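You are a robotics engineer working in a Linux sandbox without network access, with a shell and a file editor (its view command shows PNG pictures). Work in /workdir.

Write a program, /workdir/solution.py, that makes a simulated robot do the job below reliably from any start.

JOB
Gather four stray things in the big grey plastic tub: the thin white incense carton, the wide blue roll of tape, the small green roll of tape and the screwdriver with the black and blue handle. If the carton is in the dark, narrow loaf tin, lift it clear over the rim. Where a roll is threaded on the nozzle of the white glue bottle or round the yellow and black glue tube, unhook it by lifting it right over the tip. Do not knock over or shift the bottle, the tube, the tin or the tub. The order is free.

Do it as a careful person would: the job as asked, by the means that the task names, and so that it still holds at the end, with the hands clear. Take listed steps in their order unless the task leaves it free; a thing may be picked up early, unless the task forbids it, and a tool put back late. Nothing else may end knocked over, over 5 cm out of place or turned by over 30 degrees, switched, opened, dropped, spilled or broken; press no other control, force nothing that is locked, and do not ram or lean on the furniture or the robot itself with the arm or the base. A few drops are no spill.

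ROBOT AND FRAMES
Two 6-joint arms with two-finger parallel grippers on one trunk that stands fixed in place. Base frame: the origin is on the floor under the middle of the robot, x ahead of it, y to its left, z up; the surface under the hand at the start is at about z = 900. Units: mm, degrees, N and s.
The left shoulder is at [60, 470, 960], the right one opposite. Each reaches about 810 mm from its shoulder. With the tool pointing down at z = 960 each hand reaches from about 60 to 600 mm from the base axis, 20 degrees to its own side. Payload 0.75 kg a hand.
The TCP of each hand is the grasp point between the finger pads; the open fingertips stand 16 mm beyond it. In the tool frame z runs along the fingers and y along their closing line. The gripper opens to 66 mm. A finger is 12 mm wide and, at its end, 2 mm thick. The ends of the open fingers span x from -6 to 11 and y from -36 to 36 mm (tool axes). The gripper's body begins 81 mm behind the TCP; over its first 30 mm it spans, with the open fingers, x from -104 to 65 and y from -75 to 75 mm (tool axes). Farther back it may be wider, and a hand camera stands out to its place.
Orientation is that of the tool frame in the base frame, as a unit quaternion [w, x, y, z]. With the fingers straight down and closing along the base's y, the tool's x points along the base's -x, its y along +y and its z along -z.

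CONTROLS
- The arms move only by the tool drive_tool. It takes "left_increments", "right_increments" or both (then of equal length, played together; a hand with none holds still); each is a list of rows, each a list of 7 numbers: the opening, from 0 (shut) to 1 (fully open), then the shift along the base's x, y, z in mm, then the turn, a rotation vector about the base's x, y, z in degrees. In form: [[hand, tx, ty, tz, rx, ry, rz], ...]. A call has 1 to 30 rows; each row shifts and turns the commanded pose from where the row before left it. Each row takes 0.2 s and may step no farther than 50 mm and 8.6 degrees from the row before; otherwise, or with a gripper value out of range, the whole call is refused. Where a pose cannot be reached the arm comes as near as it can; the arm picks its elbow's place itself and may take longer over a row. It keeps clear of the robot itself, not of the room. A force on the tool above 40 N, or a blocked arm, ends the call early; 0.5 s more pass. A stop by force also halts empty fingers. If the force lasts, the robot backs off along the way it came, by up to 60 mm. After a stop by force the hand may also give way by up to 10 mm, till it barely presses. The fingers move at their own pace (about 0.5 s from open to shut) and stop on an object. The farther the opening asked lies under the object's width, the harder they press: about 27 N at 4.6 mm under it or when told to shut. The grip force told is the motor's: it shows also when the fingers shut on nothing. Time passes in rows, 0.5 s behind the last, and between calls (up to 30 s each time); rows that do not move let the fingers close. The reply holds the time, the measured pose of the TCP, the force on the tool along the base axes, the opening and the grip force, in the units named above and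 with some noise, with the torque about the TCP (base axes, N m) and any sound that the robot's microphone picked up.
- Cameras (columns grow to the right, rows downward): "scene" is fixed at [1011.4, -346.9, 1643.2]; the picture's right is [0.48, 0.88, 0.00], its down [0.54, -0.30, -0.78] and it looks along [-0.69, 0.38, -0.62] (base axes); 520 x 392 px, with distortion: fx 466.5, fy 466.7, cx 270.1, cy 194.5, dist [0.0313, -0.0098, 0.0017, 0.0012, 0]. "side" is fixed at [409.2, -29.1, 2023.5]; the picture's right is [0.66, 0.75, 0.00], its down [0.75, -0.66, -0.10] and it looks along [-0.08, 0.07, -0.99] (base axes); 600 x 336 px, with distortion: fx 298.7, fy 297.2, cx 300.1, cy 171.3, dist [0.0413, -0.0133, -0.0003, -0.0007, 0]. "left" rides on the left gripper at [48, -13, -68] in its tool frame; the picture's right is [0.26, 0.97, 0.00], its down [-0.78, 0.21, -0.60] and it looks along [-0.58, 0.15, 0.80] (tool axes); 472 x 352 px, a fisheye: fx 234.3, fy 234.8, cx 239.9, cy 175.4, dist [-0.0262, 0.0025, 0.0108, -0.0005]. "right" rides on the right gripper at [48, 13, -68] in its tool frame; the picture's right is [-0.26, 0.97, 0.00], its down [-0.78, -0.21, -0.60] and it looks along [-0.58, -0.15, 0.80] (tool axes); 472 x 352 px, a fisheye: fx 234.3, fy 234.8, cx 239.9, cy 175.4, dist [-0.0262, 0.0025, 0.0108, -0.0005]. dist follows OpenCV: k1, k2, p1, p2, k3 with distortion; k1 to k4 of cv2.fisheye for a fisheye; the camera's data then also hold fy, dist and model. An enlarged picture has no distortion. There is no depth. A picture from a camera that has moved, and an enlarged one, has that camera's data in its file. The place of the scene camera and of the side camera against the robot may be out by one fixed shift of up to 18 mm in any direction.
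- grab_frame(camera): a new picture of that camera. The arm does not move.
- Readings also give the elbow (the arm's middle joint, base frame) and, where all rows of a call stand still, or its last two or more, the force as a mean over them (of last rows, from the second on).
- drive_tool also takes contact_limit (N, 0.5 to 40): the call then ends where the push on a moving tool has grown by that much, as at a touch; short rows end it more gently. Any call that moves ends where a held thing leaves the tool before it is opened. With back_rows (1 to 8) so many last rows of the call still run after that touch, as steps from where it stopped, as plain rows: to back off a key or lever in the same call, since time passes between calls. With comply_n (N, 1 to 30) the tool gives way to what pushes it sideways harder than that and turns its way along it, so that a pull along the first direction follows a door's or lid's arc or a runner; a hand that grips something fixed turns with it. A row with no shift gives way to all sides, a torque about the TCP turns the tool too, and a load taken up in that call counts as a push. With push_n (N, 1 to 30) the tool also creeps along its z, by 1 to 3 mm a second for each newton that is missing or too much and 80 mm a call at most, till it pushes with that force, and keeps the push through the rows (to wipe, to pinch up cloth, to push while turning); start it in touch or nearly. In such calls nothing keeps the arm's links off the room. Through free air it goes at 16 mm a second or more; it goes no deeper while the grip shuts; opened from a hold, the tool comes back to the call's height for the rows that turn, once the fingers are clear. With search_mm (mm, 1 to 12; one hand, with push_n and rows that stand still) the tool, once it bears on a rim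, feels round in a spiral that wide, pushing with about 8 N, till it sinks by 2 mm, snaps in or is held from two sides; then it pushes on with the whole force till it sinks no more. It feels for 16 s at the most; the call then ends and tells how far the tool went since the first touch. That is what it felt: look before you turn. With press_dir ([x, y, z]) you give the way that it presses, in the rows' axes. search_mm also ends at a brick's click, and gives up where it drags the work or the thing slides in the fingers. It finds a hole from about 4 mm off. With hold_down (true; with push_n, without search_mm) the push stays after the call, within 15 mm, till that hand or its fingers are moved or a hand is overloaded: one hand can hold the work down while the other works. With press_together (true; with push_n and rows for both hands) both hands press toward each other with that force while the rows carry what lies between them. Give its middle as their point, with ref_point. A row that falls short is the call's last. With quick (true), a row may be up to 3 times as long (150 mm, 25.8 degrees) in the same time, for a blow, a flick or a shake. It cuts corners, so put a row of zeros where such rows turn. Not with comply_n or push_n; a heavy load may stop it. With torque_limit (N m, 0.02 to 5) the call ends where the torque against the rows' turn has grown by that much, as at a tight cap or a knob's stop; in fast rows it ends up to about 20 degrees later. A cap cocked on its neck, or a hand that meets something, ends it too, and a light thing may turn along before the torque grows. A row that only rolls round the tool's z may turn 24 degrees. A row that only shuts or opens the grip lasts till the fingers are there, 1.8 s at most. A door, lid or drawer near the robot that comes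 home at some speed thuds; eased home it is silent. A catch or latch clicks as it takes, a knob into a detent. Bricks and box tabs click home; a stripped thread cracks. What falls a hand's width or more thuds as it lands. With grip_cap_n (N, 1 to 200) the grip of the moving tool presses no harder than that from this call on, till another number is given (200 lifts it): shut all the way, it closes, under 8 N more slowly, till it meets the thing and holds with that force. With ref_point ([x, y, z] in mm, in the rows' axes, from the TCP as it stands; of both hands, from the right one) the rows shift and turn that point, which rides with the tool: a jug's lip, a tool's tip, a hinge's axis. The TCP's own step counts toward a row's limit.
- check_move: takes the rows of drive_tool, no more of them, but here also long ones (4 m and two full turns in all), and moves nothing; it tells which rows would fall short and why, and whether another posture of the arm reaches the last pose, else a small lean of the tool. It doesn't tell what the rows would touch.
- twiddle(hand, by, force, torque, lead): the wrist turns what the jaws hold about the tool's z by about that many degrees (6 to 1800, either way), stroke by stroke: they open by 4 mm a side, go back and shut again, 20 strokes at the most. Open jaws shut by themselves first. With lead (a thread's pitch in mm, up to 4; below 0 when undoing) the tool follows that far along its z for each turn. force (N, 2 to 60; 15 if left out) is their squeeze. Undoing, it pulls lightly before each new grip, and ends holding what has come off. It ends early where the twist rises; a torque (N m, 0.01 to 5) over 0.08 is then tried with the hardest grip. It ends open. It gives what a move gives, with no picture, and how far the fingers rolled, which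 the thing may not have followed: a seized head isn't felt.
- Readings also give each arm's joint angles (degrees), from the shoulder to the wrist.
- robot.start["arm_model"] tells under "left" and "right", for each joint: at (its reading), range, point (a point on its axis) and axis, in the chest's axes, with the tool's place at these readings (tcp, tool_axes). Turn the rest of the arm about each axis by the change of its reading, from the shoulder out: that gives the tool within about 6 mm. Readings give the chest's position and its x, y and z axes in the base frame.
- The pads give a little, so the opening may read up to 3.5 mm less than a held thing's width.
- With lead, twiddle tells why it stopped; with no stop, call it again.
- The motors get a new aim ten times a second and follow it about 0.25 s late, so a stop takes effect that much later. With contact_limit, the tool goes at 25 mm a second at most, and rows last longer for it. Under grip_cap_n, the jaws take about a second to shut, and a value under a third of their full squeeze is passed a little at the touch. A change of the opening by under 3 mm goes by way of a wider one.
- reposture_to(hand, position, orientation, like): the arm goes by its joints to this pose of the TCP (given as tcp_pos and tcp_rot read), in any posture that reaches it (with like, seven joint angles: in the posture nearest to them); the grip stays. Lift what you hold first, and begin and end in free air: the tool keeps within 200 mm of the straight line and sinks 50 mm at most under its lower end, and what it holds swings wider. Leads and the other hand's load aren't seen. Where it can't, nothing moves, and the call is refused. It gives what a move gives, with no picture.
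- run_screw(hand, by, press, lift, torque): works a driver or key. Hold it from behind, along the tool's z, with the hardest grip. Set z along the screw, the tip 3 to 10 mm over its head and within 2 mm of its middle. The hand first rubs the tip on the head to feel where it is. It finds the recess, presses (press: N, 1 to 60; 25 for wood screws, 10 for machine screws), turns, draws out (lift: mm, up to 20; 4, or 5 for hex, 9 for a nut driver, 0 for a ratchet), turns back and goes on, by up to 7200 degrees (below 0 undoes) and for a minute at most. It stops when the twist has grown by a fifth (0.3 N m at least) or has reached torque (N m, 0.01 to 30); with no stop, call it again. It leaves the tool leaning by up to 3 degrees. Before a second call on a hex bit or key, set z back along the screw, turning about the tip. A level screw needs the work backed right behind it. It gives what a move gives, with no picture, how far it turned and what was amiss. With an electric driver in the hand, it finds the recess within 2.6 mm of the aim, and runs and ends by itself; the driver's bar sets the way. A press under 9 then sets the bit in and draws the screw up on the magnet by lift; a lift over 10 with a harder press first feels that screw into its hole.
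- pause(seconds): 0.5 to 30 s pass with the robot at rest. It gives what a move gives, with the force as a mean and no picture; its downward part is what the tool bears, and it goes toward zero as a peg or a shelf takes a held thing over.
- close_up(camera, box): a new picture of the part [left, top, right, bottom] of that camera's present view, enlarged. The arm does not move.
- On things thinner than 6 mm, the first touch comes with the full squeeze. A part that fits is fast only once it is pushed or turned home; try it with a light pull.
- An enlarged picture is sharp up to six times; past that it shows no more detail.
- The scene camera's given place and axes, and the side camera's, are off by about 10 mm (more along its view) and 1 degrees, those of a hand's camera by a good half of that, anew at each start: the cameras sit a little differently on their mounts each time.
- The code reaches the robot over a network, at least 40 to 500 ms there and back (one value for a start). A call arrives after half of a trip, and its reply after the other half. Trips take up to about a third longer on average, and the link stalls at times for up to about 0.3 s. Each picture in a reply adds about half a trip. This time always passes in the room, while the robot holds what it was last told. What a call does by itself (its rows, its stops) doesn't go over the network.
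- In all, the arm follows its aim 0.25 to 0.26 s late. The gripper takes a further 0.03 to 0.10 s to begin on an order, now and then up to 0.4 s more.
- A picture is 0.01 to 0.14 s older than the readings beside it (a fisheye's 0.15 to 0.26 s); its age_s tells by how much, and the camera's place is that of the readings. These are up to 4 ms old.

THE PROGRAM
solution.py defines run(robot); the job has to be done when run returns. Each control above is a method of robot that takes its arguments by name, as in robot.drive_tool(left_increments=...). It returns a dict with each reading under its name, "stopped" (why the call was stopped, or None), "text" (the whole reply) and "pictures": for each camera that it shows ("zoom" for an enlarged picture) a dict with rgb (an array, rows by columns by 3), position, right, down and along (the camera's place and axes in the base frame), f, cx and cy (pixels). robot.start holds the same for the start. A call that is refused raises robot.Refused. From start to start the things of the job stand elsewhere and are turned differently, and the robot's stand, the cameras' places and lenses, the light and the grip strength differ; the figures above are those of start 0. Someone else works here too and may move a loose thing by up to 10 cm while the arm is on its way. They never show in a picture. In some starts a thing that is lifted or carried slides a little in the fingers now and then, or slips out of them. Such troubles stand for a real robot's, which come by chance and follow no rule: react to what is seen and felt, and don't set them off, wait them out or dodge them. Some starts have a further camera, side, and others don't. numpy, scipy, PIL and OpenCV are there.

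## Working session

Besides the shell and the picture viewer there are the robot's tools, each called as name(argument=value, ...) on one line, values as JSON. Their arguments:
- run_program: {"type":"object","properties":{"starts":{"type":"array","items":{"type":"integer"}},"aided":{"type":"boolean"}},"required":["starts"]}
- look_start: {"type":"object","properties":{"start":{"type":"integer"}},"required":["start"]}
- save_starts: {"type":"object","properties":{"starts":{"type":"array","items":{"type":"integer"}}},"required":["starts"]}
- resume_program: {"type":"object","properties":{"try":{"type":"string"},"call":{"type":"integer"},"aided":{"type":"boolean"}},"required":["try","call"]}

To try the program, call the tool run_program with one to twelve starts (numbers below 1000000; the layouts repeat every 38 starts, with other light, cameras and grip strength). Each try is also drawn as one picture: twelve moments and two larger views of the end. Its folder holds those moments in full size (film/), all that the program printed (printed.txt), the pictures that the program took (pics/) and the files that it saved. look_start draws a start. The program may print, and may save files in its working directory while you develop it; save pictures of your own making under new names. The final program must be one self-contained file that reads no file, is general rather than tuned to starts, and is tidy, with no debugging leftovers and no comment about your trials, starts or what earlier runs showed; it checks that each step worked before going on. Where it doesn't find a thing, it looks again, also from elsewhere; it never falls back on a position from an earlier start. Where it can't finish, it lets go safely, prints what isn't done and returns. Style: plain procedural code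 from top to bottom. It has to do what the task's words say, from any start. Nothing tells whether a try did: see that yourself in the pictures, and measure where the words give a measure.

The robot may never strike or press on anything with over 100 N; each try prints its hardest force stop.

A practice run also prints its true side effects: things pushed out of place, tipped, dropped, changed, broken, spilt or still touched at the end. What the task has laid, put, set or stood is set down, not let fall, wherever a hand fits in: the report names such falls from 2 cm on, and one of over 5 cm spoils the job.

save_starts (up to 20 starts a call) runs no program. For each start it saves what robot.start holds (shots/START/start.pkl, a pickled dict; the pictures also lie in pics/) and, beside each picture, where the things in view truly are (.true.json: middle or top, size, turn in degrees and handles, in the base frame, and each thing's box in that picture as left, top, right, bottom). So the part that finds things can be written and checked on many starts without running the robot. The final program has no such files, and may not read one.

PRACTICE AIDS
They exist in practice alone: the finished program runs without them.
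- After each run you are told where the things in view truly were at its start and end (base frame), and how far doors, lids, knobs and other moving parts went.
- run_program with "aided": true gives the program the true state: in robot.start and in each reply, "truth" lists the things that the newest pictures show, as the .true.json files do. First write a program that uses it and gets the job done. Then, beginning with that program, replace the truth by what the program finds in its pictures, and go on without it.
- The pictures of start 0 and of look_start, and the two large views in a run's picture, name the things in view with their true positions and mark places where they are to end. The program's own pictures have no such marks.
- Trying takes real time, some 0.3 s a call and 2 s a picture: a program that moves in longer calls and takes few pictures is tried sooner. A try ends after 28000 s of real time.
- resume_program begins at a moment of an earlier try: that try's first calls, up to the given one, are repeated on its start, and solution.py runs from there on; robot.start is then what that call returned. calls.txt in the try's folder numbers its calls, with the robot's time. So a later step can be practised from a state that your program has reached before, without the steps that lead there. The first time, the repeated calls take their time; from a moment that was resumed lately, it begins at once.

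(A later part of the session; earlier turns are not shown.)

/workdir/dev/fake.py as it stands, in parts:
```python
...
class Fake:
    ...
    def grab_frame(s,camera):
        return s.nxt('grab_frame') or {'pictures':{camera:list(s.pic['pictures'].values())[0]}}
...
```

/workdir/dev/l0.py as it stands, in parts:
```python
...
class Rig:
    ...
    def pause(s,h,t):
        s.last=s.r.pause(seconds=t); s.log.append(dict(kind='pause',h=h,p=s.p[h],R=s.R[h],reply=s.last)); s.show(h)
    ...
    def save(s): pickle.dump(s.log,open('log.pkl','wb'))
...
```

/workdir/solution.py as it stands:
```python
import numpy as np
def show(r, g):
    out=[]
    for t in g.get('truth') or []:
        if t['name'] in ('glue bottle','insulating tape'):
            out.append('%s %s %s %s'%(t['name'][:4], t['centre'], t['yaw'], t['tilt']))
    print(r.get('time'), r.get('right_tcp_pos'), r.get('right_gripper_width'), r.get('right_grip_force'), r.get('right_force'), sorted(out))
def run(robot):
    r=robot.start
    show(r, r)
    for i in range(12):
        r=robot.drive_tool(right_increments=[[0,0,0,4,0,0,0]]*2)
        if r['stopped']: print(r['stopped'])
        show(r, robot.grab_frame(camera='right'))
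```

resume_program(try="031_start134", call=148, aided=true)

```text
start 134: the program ran to its end; ended at 291 s after 24 calls; force stops 0; side effects: insulating tape is still touched; picture: runs/034_start134/film.png
truly, at the start (base frame, mm): incense box middle [399.0, 195.0, 911.0], turned -90.0 degrees; scrap tub middle [430.0, -50.0, 945.0], turned -90.0 degrees; insulating tape middle [494.0, -323.0, 1030.0], turned 6.0 degrees; masking tape middle [390.0, -307.0, 912.0], turned -90.0 degrees; bit screwdriver middle [622.0, 403.0, 914.0], turned 108.0 degrees; contact glue tube middle [380.0, -290.0, 975.0], turned -90.0 degrees; glue bottle middle [494.0, -323.0, 987.0], turned 6.0 degrees; loaf tin middle [415.0, 195.0, 935.0], turned 0.0 degrees; 13 amp fuse middle [577.0, -162.0, 903.0], turned -10.0 degrees
truly, at the end (base frame, mm): incense box middle [441.0, -8.0, 911.0], turned -114.0 degrees; scrap tub middle [430.0, -50.0, 945.0], turned -90.0 degrees; insulating tape middle [497.0, -322.0, 1113.0], turned 4.0 degrees; masking tape middle [476.0, -118.0, 916.0], turned 177.0 degrees; bit screwdriver middle [374.0, -96.0, 919.0], turned -19.0 degrees; contact glue tube middle [380.0, -290.0, 975.0], turned -90.0 degrees; glue bottle middle [494.0, -323.0, 987.0], turned 6.0 degrees; loaf tin middle [415.0, 195.0, 935.0], turned 0.0 degrees; flat bit middle [597.0, -403.0, 903.0], turned -50.0 degrees; 13 amp fuse middle [577.0, -162.0, 903.0], turned -10.0 degrees; scorched heating element middle [681.0, -265.0, 914.0], turned -120.0 degrees; left batten screw middle [605.0, -520.0, 932.0], turned -90.0 degrees; case screw middle [716.0, -483.0, 908.0], turned -10.0 degrees; parts dish middle [735.0, -500.0, 918.0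], turned -90.0 degrees; middle batten screw middle [605.0, -630.0, 932.0], turned -90.0 degrees; black test probe middle [717.0, -84.0, 907.0], turned -90.0 degrees
276.7 [495.4, -323.5, 1041.5] 59.1 32.4 [-8.4, -2.6, -0.3] ['glue [494.0, -323.0, 988.0] 6.0 0', 'insu [494.0, -323.0, 1030.0] 6.0 0']
277.8 [495.5, -323.3, 1045.0] 59.1 33.4 [-11.8, -4.7, -7.2] ['glue [494.0, -323.0, 987.0] 6.0 0', 'insu [494.0, -323.0, 1034.0] 6.0 0']
279.0 [495.9, -323.1, 1052.1] 59.1 32.9 [-9.8, -3.0, -6.7] ['glue [494.0, -323.0, 987.0] 6.0 0', 'insu [495.0, -323.0, 1041.0] 6.0 1']
280.2 [497.0, -322.8, 1059.6] 59.1 33.2 [-10.5, -3.2, -7.8] ['glue [494.0, -323.0, 987.0] 6.0 0', 'insu [496.0, -323.0, 1049.0] 6.0 1']
281.4 [497.3, -322.2, 1066.3] 59.1 33.1 [-9.1, -3.8, -8.8] ['glue [494.0, -323.0, 987.0] 6.0 0', 'insu [496.0, -322.0, 1055.0] 6.0 1']
282.6 [497.1, -321.9, 1072.4] 59.6 0.2 [-7.2, -4.2, -7.9] ['glue [494.0, -323.0, 987.0] 6.0 0', 'insu [496.0, -322.0, 1060.0] 5.0 2']
283.8 [497.3, -322.4, 1082.7] 58.8 33.2 [-7.5, -3.9, -9.0] ['glue [494.0, -323.0, 987.0] 6.0 0', 'insu [496.0, -322.0, 1059.0] 4.0 4']
285.0 [497.6, -322.2, 1091.1] 58.8 32.7 [-8.7, -4.2, -8.6] ['glue [494.0, -323.0, 987.0] 6.0 0', 'insu [496.0, -322.0, 1067.0] 4.0 4']
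286.2 [497.9, -321.9, 1099.8] 58.8 33.3 [-10.5, -3.5, -9.6] ['glue [494.0, -323.0, 987.0] 6.0 0', 'insu [496.0, -322.0, 1076.0] 4.0 4']
287.4 [498.0, -321.8, 1109.0] 58.8 33.5 [-11.5, -2.0, -9.4] ['glue [494.0, -323.0, 987.0] 6.0 0', 'insu [497.0, -322.0, 1085.0] 4.0 4']
288.6 [498.0, -321.7, 1117.3] 58.8 33.1 [-12.5, -3.7, -9.7] ['glue [494.0, -323.0, 987.0] 6.0 0', 'insu [497.0, -322.0, 1093.0] 4.0 5']
289.8 [497.8, -321.9, 1126.3] 58.8 32.5 [-13.1, -5.0, -10.1] ['glue [494.0, -323.0, 987.0] 6.0 0', 'insu [497.0, -322.0, 1103.0] 4.0 5']
291.0 [498.0, -321.9, 1136.6] 58.8 33.0 [-14.2, -4.7, -10.5] ['glue [494.0, -323.0, 987.0] 6.0 0', 'insu [497.0, -322.0, 1113.0] 4.0 5']
```

```bash
cd /workdir; cp /tmp/final_030.py solution.py; md5sum solution.py
python - <<'P'
from PIL import Image, ImageDraw
im=Image.new('RGB',(4*480,3*400))
for i,s in enumerate(range(126,138)):
    p=Image.open(f'runs/031_start{s}/film.png').crop((105,600,585,1000)); ImageDraw.Draw(p).text((5,5),str(s),fill=(255,0,0)); im.paste(p,(i%4*480,i//4*400))
im.save('/tmp/ends.png')
P
ls runs/031_start126/film; cat runs/031_start126/printed.txt; grep -v grab_frame runs/031_start126/calls.txt | awk '{printf "%s:%s:%s ", $1,$2,substr($4,1,3)}'
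```

```text
d9c5c73cadd1ac9c7387440971bd8a6c  solution.py
00_0s.png
01_28s.png
02_47s.png
03_73s.png
04_116s.png
05_157s.png
06_190s.png
07_246s.png
08_294s.png
09_377s.png
10_447s.png
11_543s.png
blue roll: set down in the tub
screwdriver: set down in the tub
carton: set down in the tub
green roll: set down in the tub
All four things are in the tub.
1:1.0:rep 2:3.1:rep 3:7.4:dri 6:13.0:dri 9:16.4:dri 12:20.4:dri 15:24.2:dri 18:28.2:dri 21:31.3:dri 24:35.2:dri 27:40.1:dri 30:44.0:dri 33:47.3:dri 36:51.5:dri 39:55.2:dri 42:59.2:dri 45:62.5:dri 48:68.1:dri 51:73.3:dri 52:104.5:rep 53:110.3:dri 55:113.5:dri 57:116.3:dri 59:118.9:dri 60:120.4:dri 62:128.0:dri 63:132.4:dri 65:140.1:dri 66:145.3:dri 68:147.5:dri 69:149.2:dri 70:151.1:dri 71:152.8:dri 72:154.8:dri 73:157.2:dri 74:159.3:dri 75:160.7:dri 76:163.6:dri 78:166.6:dri 79:170.9:dri 80:179.3:rep 81:183.8:dri 83:187.0:dri 85:189.6:dri 86:191.1:dri 87:192.5:dri 88:194.1:dri 90:197.0:dri 91:198.9:dri 93:206.3:dri 94:207.7:dri 96:214.4:dri 98:216.2:dri 99:217.9:dri 100:219.8:dri 101:221.5:dri 102:223.7:dri 103:226.0:dri 104:227.5:dri 105:230.2:dri 107:232.8:dri 108:238.3:dri 109:246.5:rep 110:250.8:dri 112:254.0:dri 114:256.7:dri 115:258.0:dri 116:259.5:dri 118:262.3:dri 119:263.8:dri 121:271.2:dri 122:272.3:dri 124:277.8:dri 126:279.9:dri 127:281.6:dri 128:283.3:dri 129:285.1:dri 130:286.8:dri 131:288.4:dri 132:290.7:dri 133:294.4:dri 134:301.2:dri 135:302.7:dri 136:303.8:rep 137:307.2:dri 139:311.6:dri 141:314.5:dri 143:318.1:dri 145:321.0:dri 147:323.8:dri 149:327.0:dri 151:330.2:dri 153:334.5:dri 155:337.5:dri 157:340.5:dri 159:343.9:dri 161:346.5:dri 163:350.1:dri 165:353.1:dri 167:356.1:dri 169:361.1:dri 170:377.2:dri 171:378.8:dri 173:383.0:dri 175:385.3:dri 176:387.0:dri 177:388.6:dri 178:390.3:dri 179:392.1:dri 180:393.7:dri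 181:396.0:dri 182:398.2:dri 183:400.1:dri 184:403.2:dri 186:406.4:dri 187:411.6:dri 188:416.0:rep 189:418.7:dri 191:421.7:dri 193:424.7:dri 194:426.0:dri 195:427.5:dri 196:428.9:dri 198:432.1:dri 199:434.1:dri 201:440.5:dri 203:446.5:dri 205:448.5:dri 206:450.2:dri 207:451.9:dri 208:453.6:dri 209:456.3:dri 210:458.3:dri 211:459.8:dri 212:462.7:dri 214:465.4:dri 215:469.7:dri 216:470.8:rep 217:471.9:rep 218:476.2:dri 221:481.9:dri 224:485.3:dri 227:489.3:dri 230:493.1:dri 233:497.2:dri 236:500.4:dri 239:504.3:dri 242:509.2:dri 245:513.2:dri 248:516.5:dri 251:520.7:dri 254:524.5:dri 257:528.5:dri 260:531.7:dri 263:537.2:dri 266:542.5:dri 
```

View /tmp/ends.png

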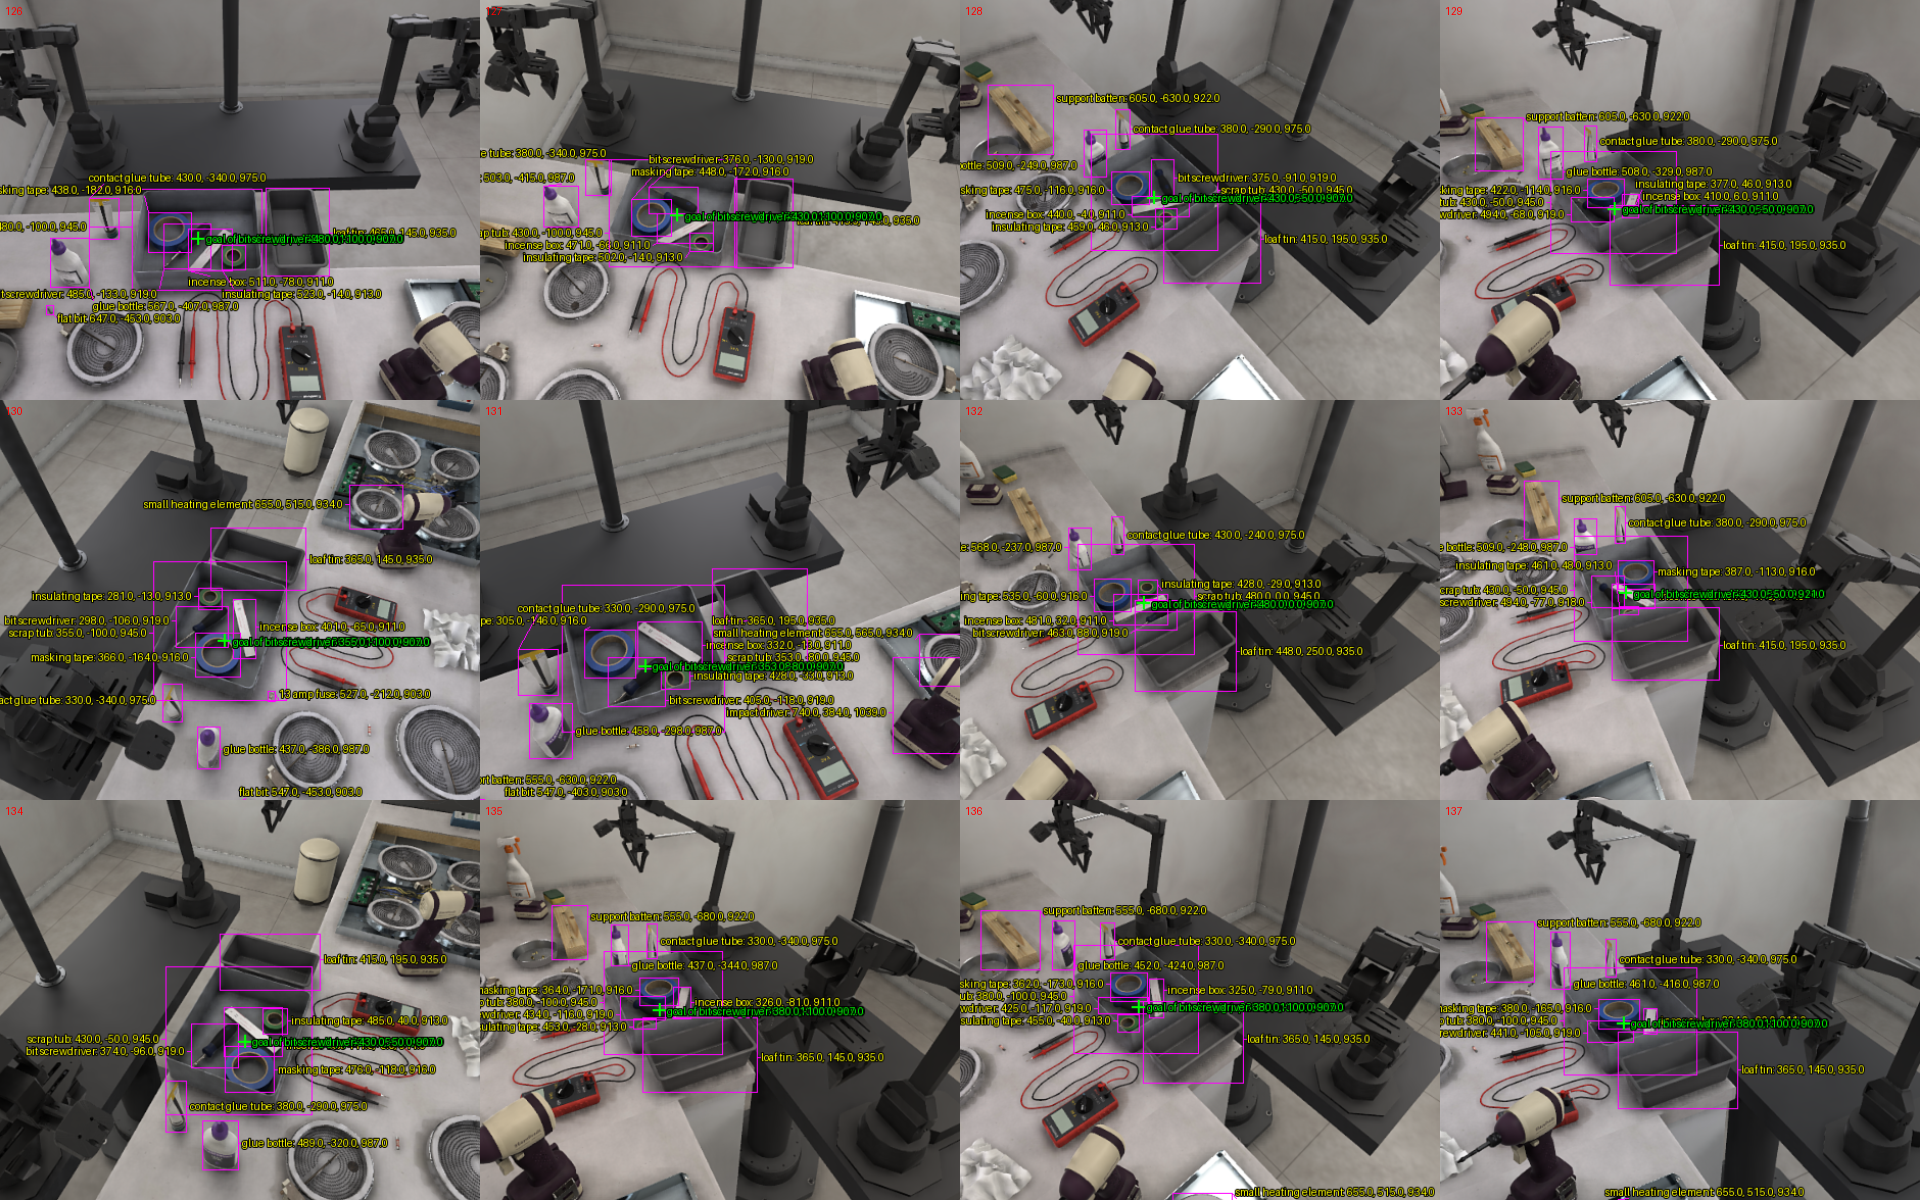

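```bash
cd /workdir; ls runs/031_start126/pics | grep png | tr '\n' ' ' | cut -c500-1500; python - <<'P'
from PIL import Image, ImageDraw
fs=['05_157s','06_190s','07_246s','08_294s','09_377s','11_543s']
im=Image.new('RGB',(3*600,2*450))
for i,f in enumerate(fs):
    p=Image.open(f'runs/031_start126/film/{f}.png'); w,h=p.size
    p=p.crop((int(w*.25),int(h*.38),int(w*.75),int(h*.8))).resize((600,450),Image.LANCZOS); ImageDraw.Draw(p).text((5,5),f,fill=(255,0,0)); im.paste(p,(i%3*600,i//3*450))
im.save('/tmp/s126.png')
P
```

```text
 069_right.png 072_right.png 075_right.png 079_right.png 083_right.png 095_right.png 102_left.png 104_left.png 110_left.png 113_left.png 117_left.png 119_left.png 130_left.png 136_left.png 138_left.png 143_left.png 146_left.png 149_left.png 152_left.png 166_right.png 169_right.png 171_right.png 173_right.png 175_right.png 177_right.png 179_right.png 182_right.png 184_right.png 186_right.png 188_right.png 190_right.png 192_right.png 195_right.png 197_right.png 199_right.png 204_left.png 206_left.png 218_left.png 223_right.png 226_right.png 231_right.png 234_right.png 236_right.png 239_right.png 248_right.png 255_left.png 256_right.png 258_left.png 259_right.png 261_left.png 262_right.png 264_left.png 265_right.png 267_left.png 268_right.png 271_left.png 272_right.png 274_left.png 275_right.png 277_left.png 278_right.png 280_left.png 281_right.png 283_left.png 284_right.png 286_left.png 287_right.png 289_left.png 290_right.png 293_left.png 294_right.png 296_left.png 297_right.png 299_left
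```

View /tmp/s126.png

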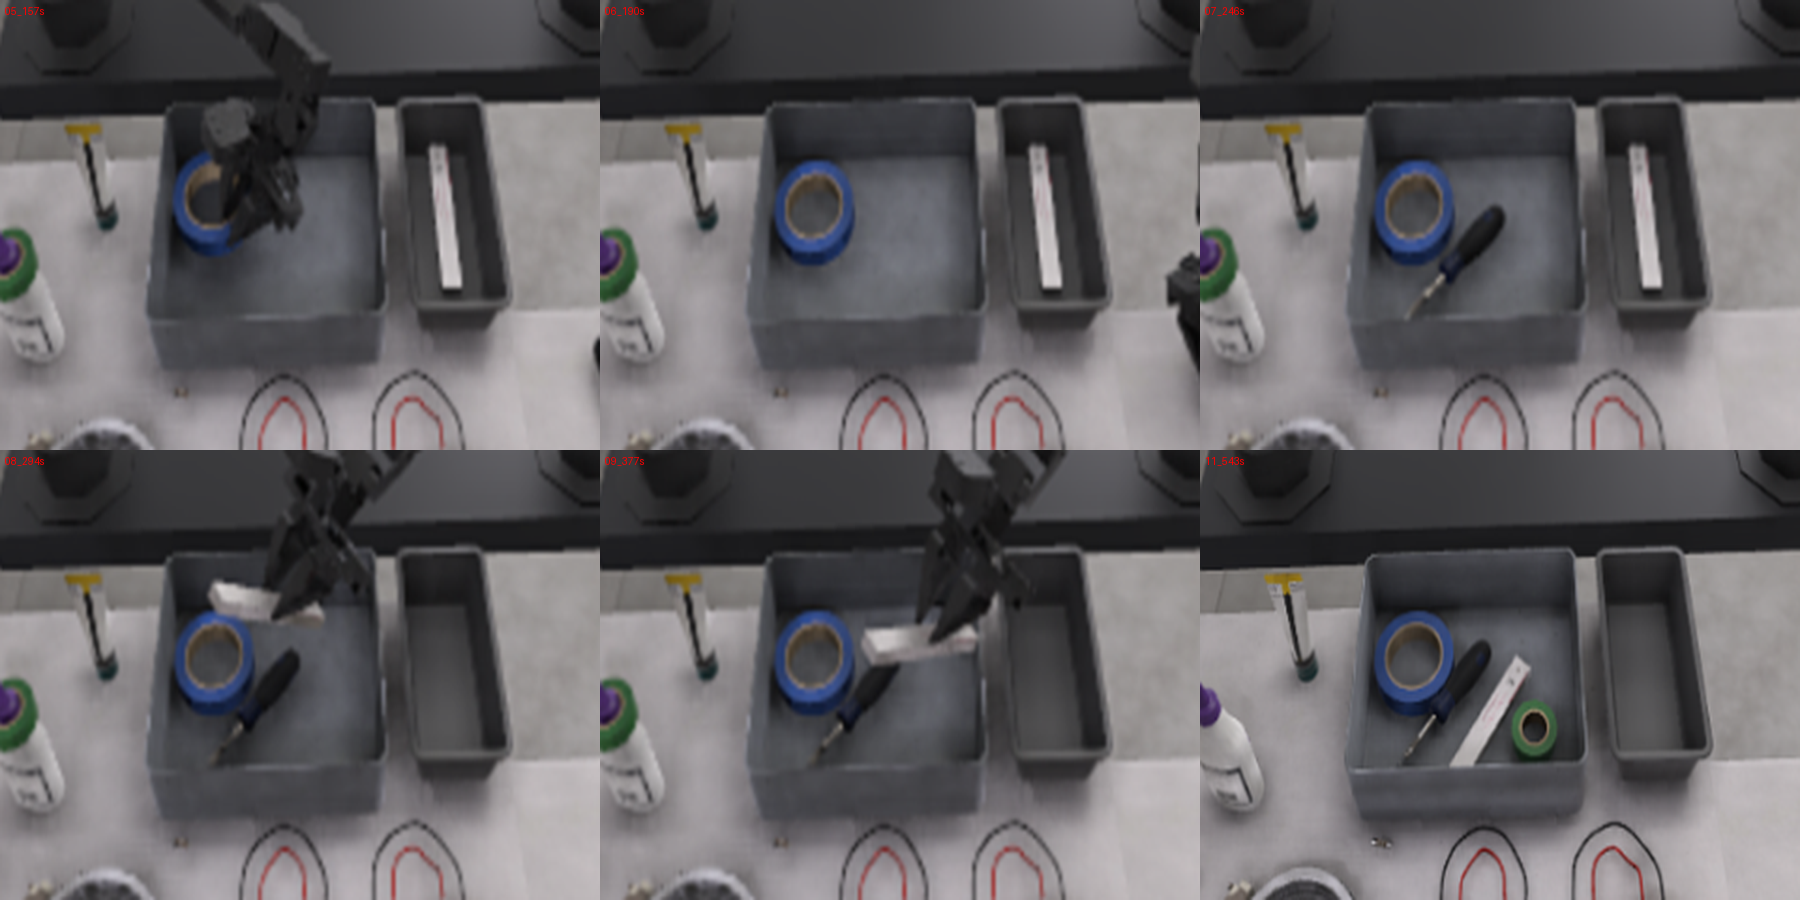

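```bash
cd /workdir; python - <<'P'
from PIL import Image, ImageDraw
ns=[113,117,119,130,149,152,204,206]
W,H=472,352
im=Image.new('RGB',(4*W,2*H))
for i,n in enumerate(ns):
    p=Image.open(f'runs/031_start126/pics/{n:03d}_left.png'); ImageDraw.Draw(p).text((5,5),str(n),fill=(255,255,0)); im.paste(p,(i%4*W,i//4*H))
im.save('/tmp/s126b.png')
P
cat runs/031_start126/pics/130_left.json | head -c 900; ls runs/031_start126/pics | grep -c true
```

```text
{"position": [409.3, -42.6, 1008.1], "right": [0.5696, 0.7558, -0.3231], "down": [0.3342, 0.1462, 0.9312], "along": [0.7509, -0.6383, -0.1694], "f": 234.3, "cx": 239.9, "cy": 175.4, "fy": 234.8, "dist": [-0.0262, 0.0025, 0.0108, -0.0005], "model": "fisheye", "age_s": 0.233}0
```

View /tmp/s126b.png

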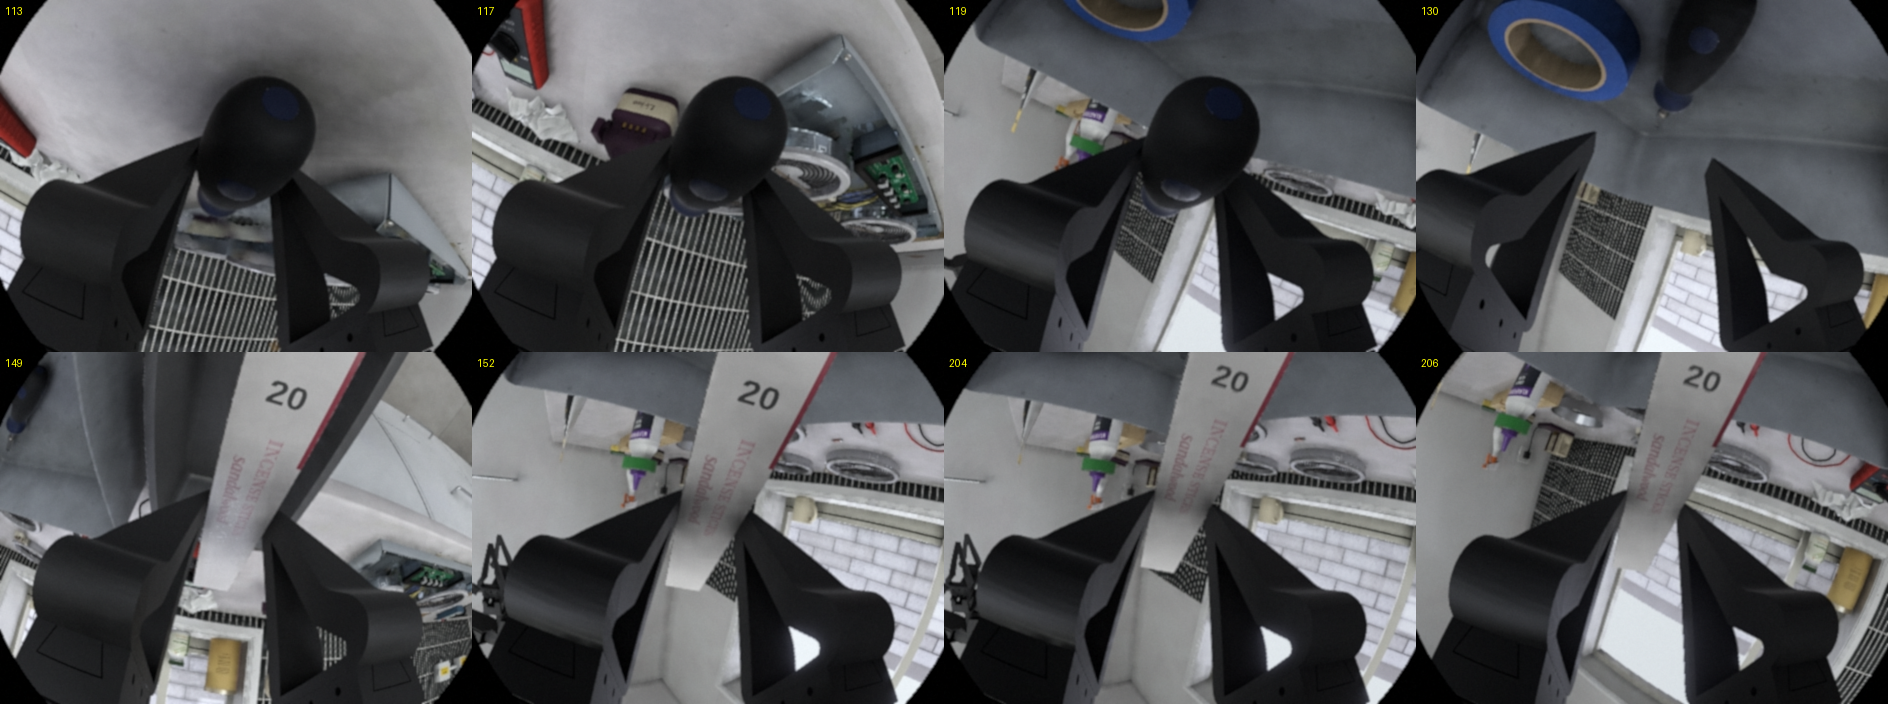

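```bash
cd /workdir; cat > solution.py <<'P'
def show(r, g):
    out=[]
    for t in g.get('truth') or []:
        if t['name'] in ('bit screwdriver','masking tape','incense box'):
            out.append('%s %s %s %s'%(t['name'][:4], t['centre'], t['yaw'], t['tilt']))
    print(r.get('time'), r.get('left_tcp_pos'), r.get('left_tcp_rot'), r.get('left_gripper_width'), sorted(out))
def run(robot):
    r=robot.start
    show(r, r)
    show(r, robot.grab_frame(camera='left'))
    for i in range(6):
        r=robot.pause(seconds=2)
        show(r, robot.grab_frame(camera='scene'))
P
```

```text
(no output)
```

resume_program(try="031_start126", call=104, aided=true)

```text
start 126: the program ran to its end; ended at 249 s after 13 calls; force stops 0; side effects: none; picture: runs/035_start126/film.png
truly, at the start (base frame, mm): incense box middle [449.0, 145.0, 911.0], turned -90.0 degrees; scrap tub middle [480.0, -100.0, 945.0], turned -90.0 degrees; insulating tape middle [567.0, -407.0, 1030.0], turned -102.0 degrees; masking tape middle [440.0, -357.0, 912.0], turned -90.0 degrees; bit screwdriver middle [672.0, 353.0, 914.0], turned 108.0 degrees; contact glue tube middle [430.0, -340.0, 975.0], turned -90.0 degrees; glue bottle middle [567.0, -407.0, 987.0], turned -103.0 degrees; loaf tin middle [465.0, 145.0, 935.0], turned 0.0 degrees; 13 amp fuse middle [627.0, -212.0, 903.0], turned -10.0 degrees
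truly, at the end (base frame, mm): incense box middle [449.0, 145.0, 911.0], turned -90.0 degrees; scrap tub middle [480.0, -100.0, 945.0], turned -90.0 degrees; insulating tape middle [567.0, -407.0, 1030.0], turned -102.0 degrees; masking tape middle [438.0, -182.0, 916.0], turned 66.0 degrees; bit screwdriver middle [499.0, -119.0, 919.0], turned 41.0 degrees; contact glue tube middle [430.0, -340.0, 975.0], turned -90.0 degrees; glue bottle middle [567.0, -407.0, 987.0], turned -103.0 degrees; loaf tin middle [465.0, 145.0, 935.0], turned 0.0 degrees; 13 amp fuse middle [627.0, -212.0, 903.0], turned -10.0 degrees; top tool drawer middle [579.0, -91.0, 756.0], slid to 0.0 (shut 0.0, open 420.0); black test lead middle [707.0, 2.0, 905.0]; red test probe middle [767.0, -110.0, 907.0], turned -90.0 degrees; black test probe middle [767.0, -134.0, 907.0], turned -90.0 degrees; red test lead middle [742.0, 2.0, 905.0]; red lead plug middle [723.0, 108.0, 943.0], turned -90.0 degrees; black lead plug middle [723.0, 132.0, 943.0], turned -90.0 degrees
truly, parts that move: direction switch slides from -4 (shut) to 4 (open) mm: -0 at the start, -0 to -0 on the way, -0 at the end; driver trigger slides from 0 (shut) to 8 (open) mm: -0 at the start, -0 to -0 on the way, -0 at the end; meter dial turns from 0 (shut) to 165 (open) degrees: 0 at the start, 0 to 0 on the way, 0 at the end; top tool drawer slides from 0 (shut) to 420 (open) mm: 0 at the start, 0 to 0 on the way, 0 at the end
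227.5 [474.4, -95.9, 929.4] [0.259, 0.354, 0.881, -0.175] 51.8 ['bit  [499.0, -119.0, 919.0] 41.0 92', 'ince [449.0, 145.0, 911.0] -90.0 90', 'mask [438.0, -182.0, 916.0] 66.0 0']
227.5 [474.4, -95.9, 929.4] [0.259, 0.354, 0.881, -0.175] 51.8 ['bit  [499.0, -119.0, 919.0] 41.0 92', 'ince [449.0, 145.0, 911.0] -90.0 90', 'mask [438.0, -182.0, 916.0] 66.0 0']
230.9 [474.5, -96.1, 929.3] [0.259, 0.354, 0.881, -0.175] 51.8 ['bit  [499.0, -119.0, 919.0] 41.0 92', 'ince [449.0, 145.0, 911.0] -90.0 90', 'mask [438.0, -182.0, 916.0] 66.0 0']
234.4 [474.6, -96.3, 929.0] [0.26, 0.354, 0.881, -0.175] 51.8 ['bit  [499.0, -119.0, 919.0] 41.0 92', 'ince [449.0, 145.0, 911.0] -90.0 90', 'mask [438.0, -182.0, 916.0] 66.0 0']
237.8 [474.9, -96.6, 928.7] [0.26, 0.354, 0.881, -0.175] 51.8 ['bit  [499.0, -119.0, 919.0] 41.0 92', 'ince [449.0, 145.0, 911.0] -90.0 90', 'mask [438.0, -182.0, 916.0] 66.0 0']
241.2 [474.9, -96.6, 928.4] [0.26, 0.354, 0.881, -0.175] 51.8 ['bit  [499.0, -119.0, 919.0] 41.0 92', 'ince [449.0, 145.0, 911.0] -90.0 90', 'mask [438.0, -182.0, 916.0] 66.0 0']
244.6 [474.8, -96.7, 928.0] [0.26, 0.354, 0.881, -0.175] 51.8 ['bit  [499.0, -119.0, 919.0] 41.0 92', 'ince [449.0, 145.0, 911.0] -90.0 90', 'mask [438.0, -182.0, 916.0] 66.0 0']
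247.9 [474.8, -96.7, 927.6] [0.259, 0.354, 0.881, -0.175] 51.8 ['bit  [499.0, -119.0, 919.0] 41.0 92', 'ince [449.0, 145.0, 911.0] -90.0 90', 'mask [438.0, -182.0, 916.0] 66.0 0']
```

```bash
cd /workdir; cp solution.py /tmp/probe.py; cp /tmp/final_030.py solution.py
```

```text
(no output)
```

```bash
cd /workdir; cat > solution.py <<'P'
def show(r, g):
    out=[]
    for t in g.get('truth') or []:
        if t['name'] in ('bit screwdriver','masking tape','incense box'):
            out.append('%s %s %s %s'%(t['name'][:4], t['centre'], t['yaw'], t['tilt']))
    print(r.get('stopped'), r.get('time'), r.get('left_tcp_pos'), r.get('left_tcp_rot'), r.get('left_gripper_width'), r.get('left_force'), sorted(out))
def run(robot):
    r=robot.start
    show(r, robot.grab_frame(camera='left'))
    show(r, robot.grab_frame(camera='scene'))
    robot.close_up(camera='scene', box=[180,160,340,290])
P
```

```text
(no output)
```

resume_program(try="031_start126", call=132, aided=true)

```text
start 126: the program ran to its end; ended at 292 s after 3 calls; force stops 0; side effects: incense is still touched; picture: runs/036_start126/film.png
truly, at the start (base frame, mm): incense box middle [449.0, 145.0, 911.0], turned -90.0 degrees; scrap tub middle [480.0, -100.0, 945.0], turned -90.0 degrees; insulating tape middle [567.0, -407.0, 1030.0], turned -102.0 degrees; masking tape middle [440.0, -357.0, 912.0], turned -90.0 degrees; bit screwdriver middle [672.0, 353.0, 914.0], turned 108.0 degrees; contact glue tube middle [430.0, -340.0, 975.0], turned -90.0 degrees; glue bottle middle [567.0, -407.0, 987.0], turned -103.0 degrees; loaf tin middle [465.0, 145.0, 935.0], turned 0.0 degrees; 13 amp fuse middle [627.0, -212.0, 903.0], turned -10.0 degrees
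truly, at the end (base frame, mm): incense box middle [494.0, -89.0, 943.0], turned -150.0 degrees; scrap tub middle [480.0, -100.0, 945.0], turned -90.0 degrees; insulating tape middle [567.0, -407.0, 1030.0], turned -102.0 degrees; masking tape middle [438.0, -182.0, 916.0], turned 66.0 degrees; bit screwdriver middle [495.0, -122.0, 919.0], turned 44.0 degrees; contact glue tube middle [430.0, -340.0, 975.0], turned -90.0 degrees; glue bottle middle [567.0, -407.0, 987.0], turned -103.0 degrees; loaf tin middle [465.0, 145.0, 935.0], turned 0.0 degrees; cross bit middle [558.0, -183.0, 916.0], turned 44.0 degrees; 13 amp fuse middle [627.0, -212.0, 903.0], turned -10.0 degrees; top tool drawer middle [579.0, -91.0, 756.0], slid to 0.0 (shut 0.0, open 420.0); black test lead middle [707.0, 2.0, 905.0]; red test probe middle [767.0, -110.0, 907.0], turned -90.0 degrees; red test lead middle [742.0, 2.0, 905.0]; black test probe middle [767.0, -134.0, 907.0], turned -90.0 degrees; red lead plug middle [723.0, 108.0, 943.0], turned -90.0 degrees
truly, parts that move: top tool drawer slides from 0 (shut) to 420 (open) mm: 0 at the start, 0 to 0 on the way, 0 at the end; meter dial turns from 0 (shut) to 165 (open) degrees: 0 at the start, 0 to 0 on the way, 0 at the end
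None 290.7 [489.4, -87.9, 956.3] [0.33, 0.454, 0.807, -0.183] 24.5 [-16.6, 22.0, 0.2] ['bit  [495.0, -122.0, 919.0] 44.0 92', 'ince [494.0, -89.0, 944.0] -150.0 113', 'mask [438.0, -182.0, 916.0] 66.0 0']
None 290.7 [489.4, -87.9, 956.3] [0.33, 0.454, 0.807, -0.183] 24.5 [-16.6, 22.0, 0.2] ['bit  [495.0, -122.0, 919.0] 44.0 92', 'ince [494.0, -89.0, 944.0] -150.0 113', 'mask [438.0, -182.0, 916.0] 66.0 0']
```

```bash
cd /workdir; cp solution.py /tmp/probe.py; cp /tmp/final_030.py solution.py; ls runs/036_start126/pics | tail -12
```

```text
163_left.json
163_left.png
164_scene.json
164_scene.png
165_zoom.json
165_zoom.png
```

```bash
cd /workdir; python - <<'P'
from PIL import Image
a=Image.open('runs/036_start126/pics/163_left.png'); b=Image.open('runs/036_start126/pics/165_zoom.png')
print(b.size)
im=Image.new('RGB',(472+b.size[0],max(352,b.size[1]))); im.paste(a,(0,0)); im.paste(b,(472,0)); im.save('/tmp/s126c.png')
P
```

```text
(520, 392)
```

View /tmp/s126c.png

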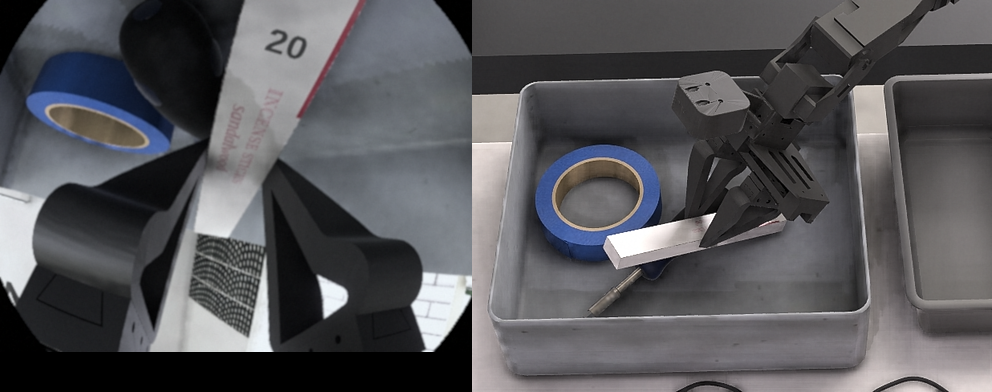

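```bash
cd /workdir; dev/build.sh debug; grep -n "note(" src/p7_job.py src/p6_plan.py | cut -c1-220; cat dev/replay.py | head -40; cat dev/t_set.py | head -40
```

```text
1471 solution.py
src/p7_job.py:29:    note('found', {k: '%.2f' % t.score for k, t in rig.things.items()}, rig.lost, [f.centre for f in fits])
src/p7_job.py:71:    note('look', kind, fit.centre - before.centre, 'score %.2f' % fit.score)
src/p7_job.py:84:    note('in hand', fit.kind, load.centre - before.centre, turn_between(before.axes, load.axes), 'score %.2f' % fit.score, view.opening)
src/p7_job.py:137:    note('travel', hand, rise, round(lack))
src/p7_job.py:162:        note('  lowered', pose_now(rig, hand)[0] - tool_pose(hand, way[end - 1])[0])
src/p7_job.py:204:    note('at grasp', pose_now(rig, hand)[0] - tcp)
src/p7_job.py:237:            note('replan', kind, place.spot.centre, place.cost)
src/p7_job.py:251:        note('at place', pose_now(rig, hand)[0] - place.tcp)
src/p7_job.py:273:    note('plan', kinds[0], grasp.style, place.spot.centre, place.cost)
src/p7_job.py:301:        note('RESULT', kinds[0], trouble)
# replay.py run start: feeds the logged replies to a saved program and keeps its one-picture fits and its later surveys
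import sys,pickle,os,copy
run_,s=sys.argv[1:3]
exec(open(f'/workdir/dev/sol_{run_}.py').read())
f=open(f'/workdir/runs/{run_}_start{s}/log.pkl','rb'); L=[]
try:
    while True: L.append(pickle.load(f))
except (EOFError,pickle.UnpicklingError): pass
L=L[0] if isinstance(L[0],list) else L
class Rep:
    class Refused(Exception): pass
    start=L[0][2]; i=0
    def __getattr__(s,name):
        def call(**kw):
            s.i+=1; assert L[s.i][0]==name,(s.i,name); return L[s.i][2]
        return call
R=Rep(); F=[]; S=[]; _fit=fit_thing; _find=find_things
def bare(v):
    v=Record(**v.__dict__); v.layers={}; v.__dict__.pop('marks',0); v.__dict__.pop('rays',0); return v
def fit_thing(views,guess,*a):
    t=_fit(views,guess,*a)
    if len(views)==1 and sys._getframe(1).f_code.co_name in('seen_within','load_seen'):
        F.append(Record(call=R.i,view=bare(views[0]),guess=guess,fit=t,args=a,truth=L[R.i][2].get('truth'),held=sys._getframe(1).f_code.co_name=='load_seen',things=dict(RIG.things)))
    return t
def find_things(rig,views,held=None):
    before=copy.deepcopy(rig.things); r=_find(rig,views,held)
    if rig.surveys>1 and len(S)<3:
        T={t['name']:t for e in L[R.i-45:R.i+1] if not isinstance(e[2],str) for t in e[2].get('truth') or []}
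        S.append(Record(call=R.i,views=[bare(v) for v in views],before=before,after=copy.deepcopy(rig.things),lost=set(rig.lost),truth=T,held=held))
    return r
_new=new_rig
def new_rig(robot):
    global RIG
    RIG=_new(robot); return RIG
os.chdir('/tmp')
note=lambda *a:None
try: _run(R)
except (AssertionError,IndexError) as e: print('replay ended',repr(e))
RIG.robot=None; RIG.views=[]
pickle.dump((F,RIG),open(f'/workdir/runs/{run_}_start{s}/fits.pkl','wb'))
exec(open('/workdir/dev/base.py').read())
import glob,re
NAME={'carton':'incense box','green roll':'insulating tape','blue roll':'masking tape','screwdriver':'bit screwdriver'}
REST={'carton':911,'green roll':913.5,'blue roll':916.5,'screwdriver':919}
for d in sorted(sum([glob.glob(f'/workdir/runs/{r}_start*') for r in sys.argv[1:]],[])):
    L=load(d+'/log.pkl'); kind=None
    for l in open(d+'/notes.txt'):
        m=re.search(r" plan (.*?) \('(\w+)', (-?\d+), (-?\d+)",l)
        if m: kind,hand,tilt,lean=m[1],m[2],m[3],m[4]
        m=re.search(r'in hand .*? \[(.*?)\]',l)
        if m: dz=float(m[1].split()[2])
        m=re.match(r' *(\d+) .* at place \[(.*)\]',l)
        if m:
            i=int(m[1])-1; z=float(m[2].split()[2])
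            def T(j,name):
                for t in L[j][2].get('truth') or []:
                    if t['name']==name: return np.array(t['centre'],float)
                return np.full(3,np.nan)
            f=[L[j][2][hand+'_force'][2] for j in (i-1,i,i+1)]
            mv=lambda a,b,n: np.linalg.norm((T(b,n)-T(a,n))[:2])
            print('%-12s %-11s lean %3s z %4.1f load %4.1f over %4.1f  dF %5.1f | tub low %.0f open %.0f up %.0f | thing open %.0f up %.0f'%(d[-12:].strip('/'),kind,lean,z,dz,T(i,NAME[kind])[2]-REST[kind],f[1]-f[0],mv(i-1,i,'scrap tub'),mv(i,i+1,'scrap tub'),mv(i+1,i+2,'scrap tub'),mv(i,i+1,NAME[kind]),mv(i+1,i+2,NAME[kind])))
```

run_program(starts=[126], aided=true)

```text
start 126: the program ran to its end; ended at 548 s after 279 calls; force stops 0; side effects: none; picture: runs/037_start126/film.png
truly, at the start (base frame, mm): incense box middle [449.0, 145.0, 911.0], turned -90.0 degrees; scrap tub middle [480.0, -100.0, 945.0], turned -90.0 degrees; insulating tape middle [567.0, -407.0, 1030.0], turned -102.0 degrees; masking tape middle [440.0, -357.0, 912.0], turned -90.0 degrees; bit screwdriver middle [672.0, 353.0, 914.0], turned 108.0 degrees; contact glue tube middle [430.0, -340.0, 975.0], turned -90.0 degrees; glue bottle middle [567.0, -407.0, 987.0], turned -103.0 degrees; loaf tin middle [465.0, 145.0, 935.0], turned 0.0 degrees; 13 amp fuse middle [627.0, -212.0, 903.0], turned -10.0 degrees
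truly, at the end (base frame, mm): incense box middle [481.0, -108.0, 911.0], turned -140.0 degrees; scrap tub middle [480.0, -100.0, 945.0], turned -90.0 degrees; insulating tape middle [545.0, -20.0, 913.0], turned -71.0 degrees; masking tape middle [438.0, -171.0, 916.0], turned 87.0 degrees; bit screwdriver middle [536.0, -117.0, 918.0], turned 31.0 degrees; contact glue tube middle [430.0, -340.0, 975.0], turned -90.0 degrees; glue bottle middle [567.0, -407.0, 987.0], turned -103.0 degrees; loaf tin middle [465.0, 145.0, 935.0], turned 0.0 degrees; flat bit middle [647.0, -453.0, 903.0], turned -50.0 degrees
truly, parts that move: direction switch slides from -4 (shut) to 4 (open) mm: -0 at the start, -0 to -0 on the way, -0 at the end; driver trigger slides from 0 (shut) to 8 (open) mm: -0 at the start, -0 to -0 on the way, -0 at the end; meter dial turns from 0 (shut) to 165 (open) degrees: 0 at the start, 0 to 0 on the way, 0 at the end; top tool drawer slides from 0 (shut) to 420 (open) mm: 0 at the start, 0 to 0 on the way, 0 at the end; second tool drawer slides from 0 (shut) to 420 (open) mm: 0 at the start, 0 to 0 on the way, 0 at the end
blue roll: set down in the tub
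screwdriver: set down in the tub
carton: it is not where it was
carton: set down in the tub
green roll: set down in the tub
All four things are in the tub.
```

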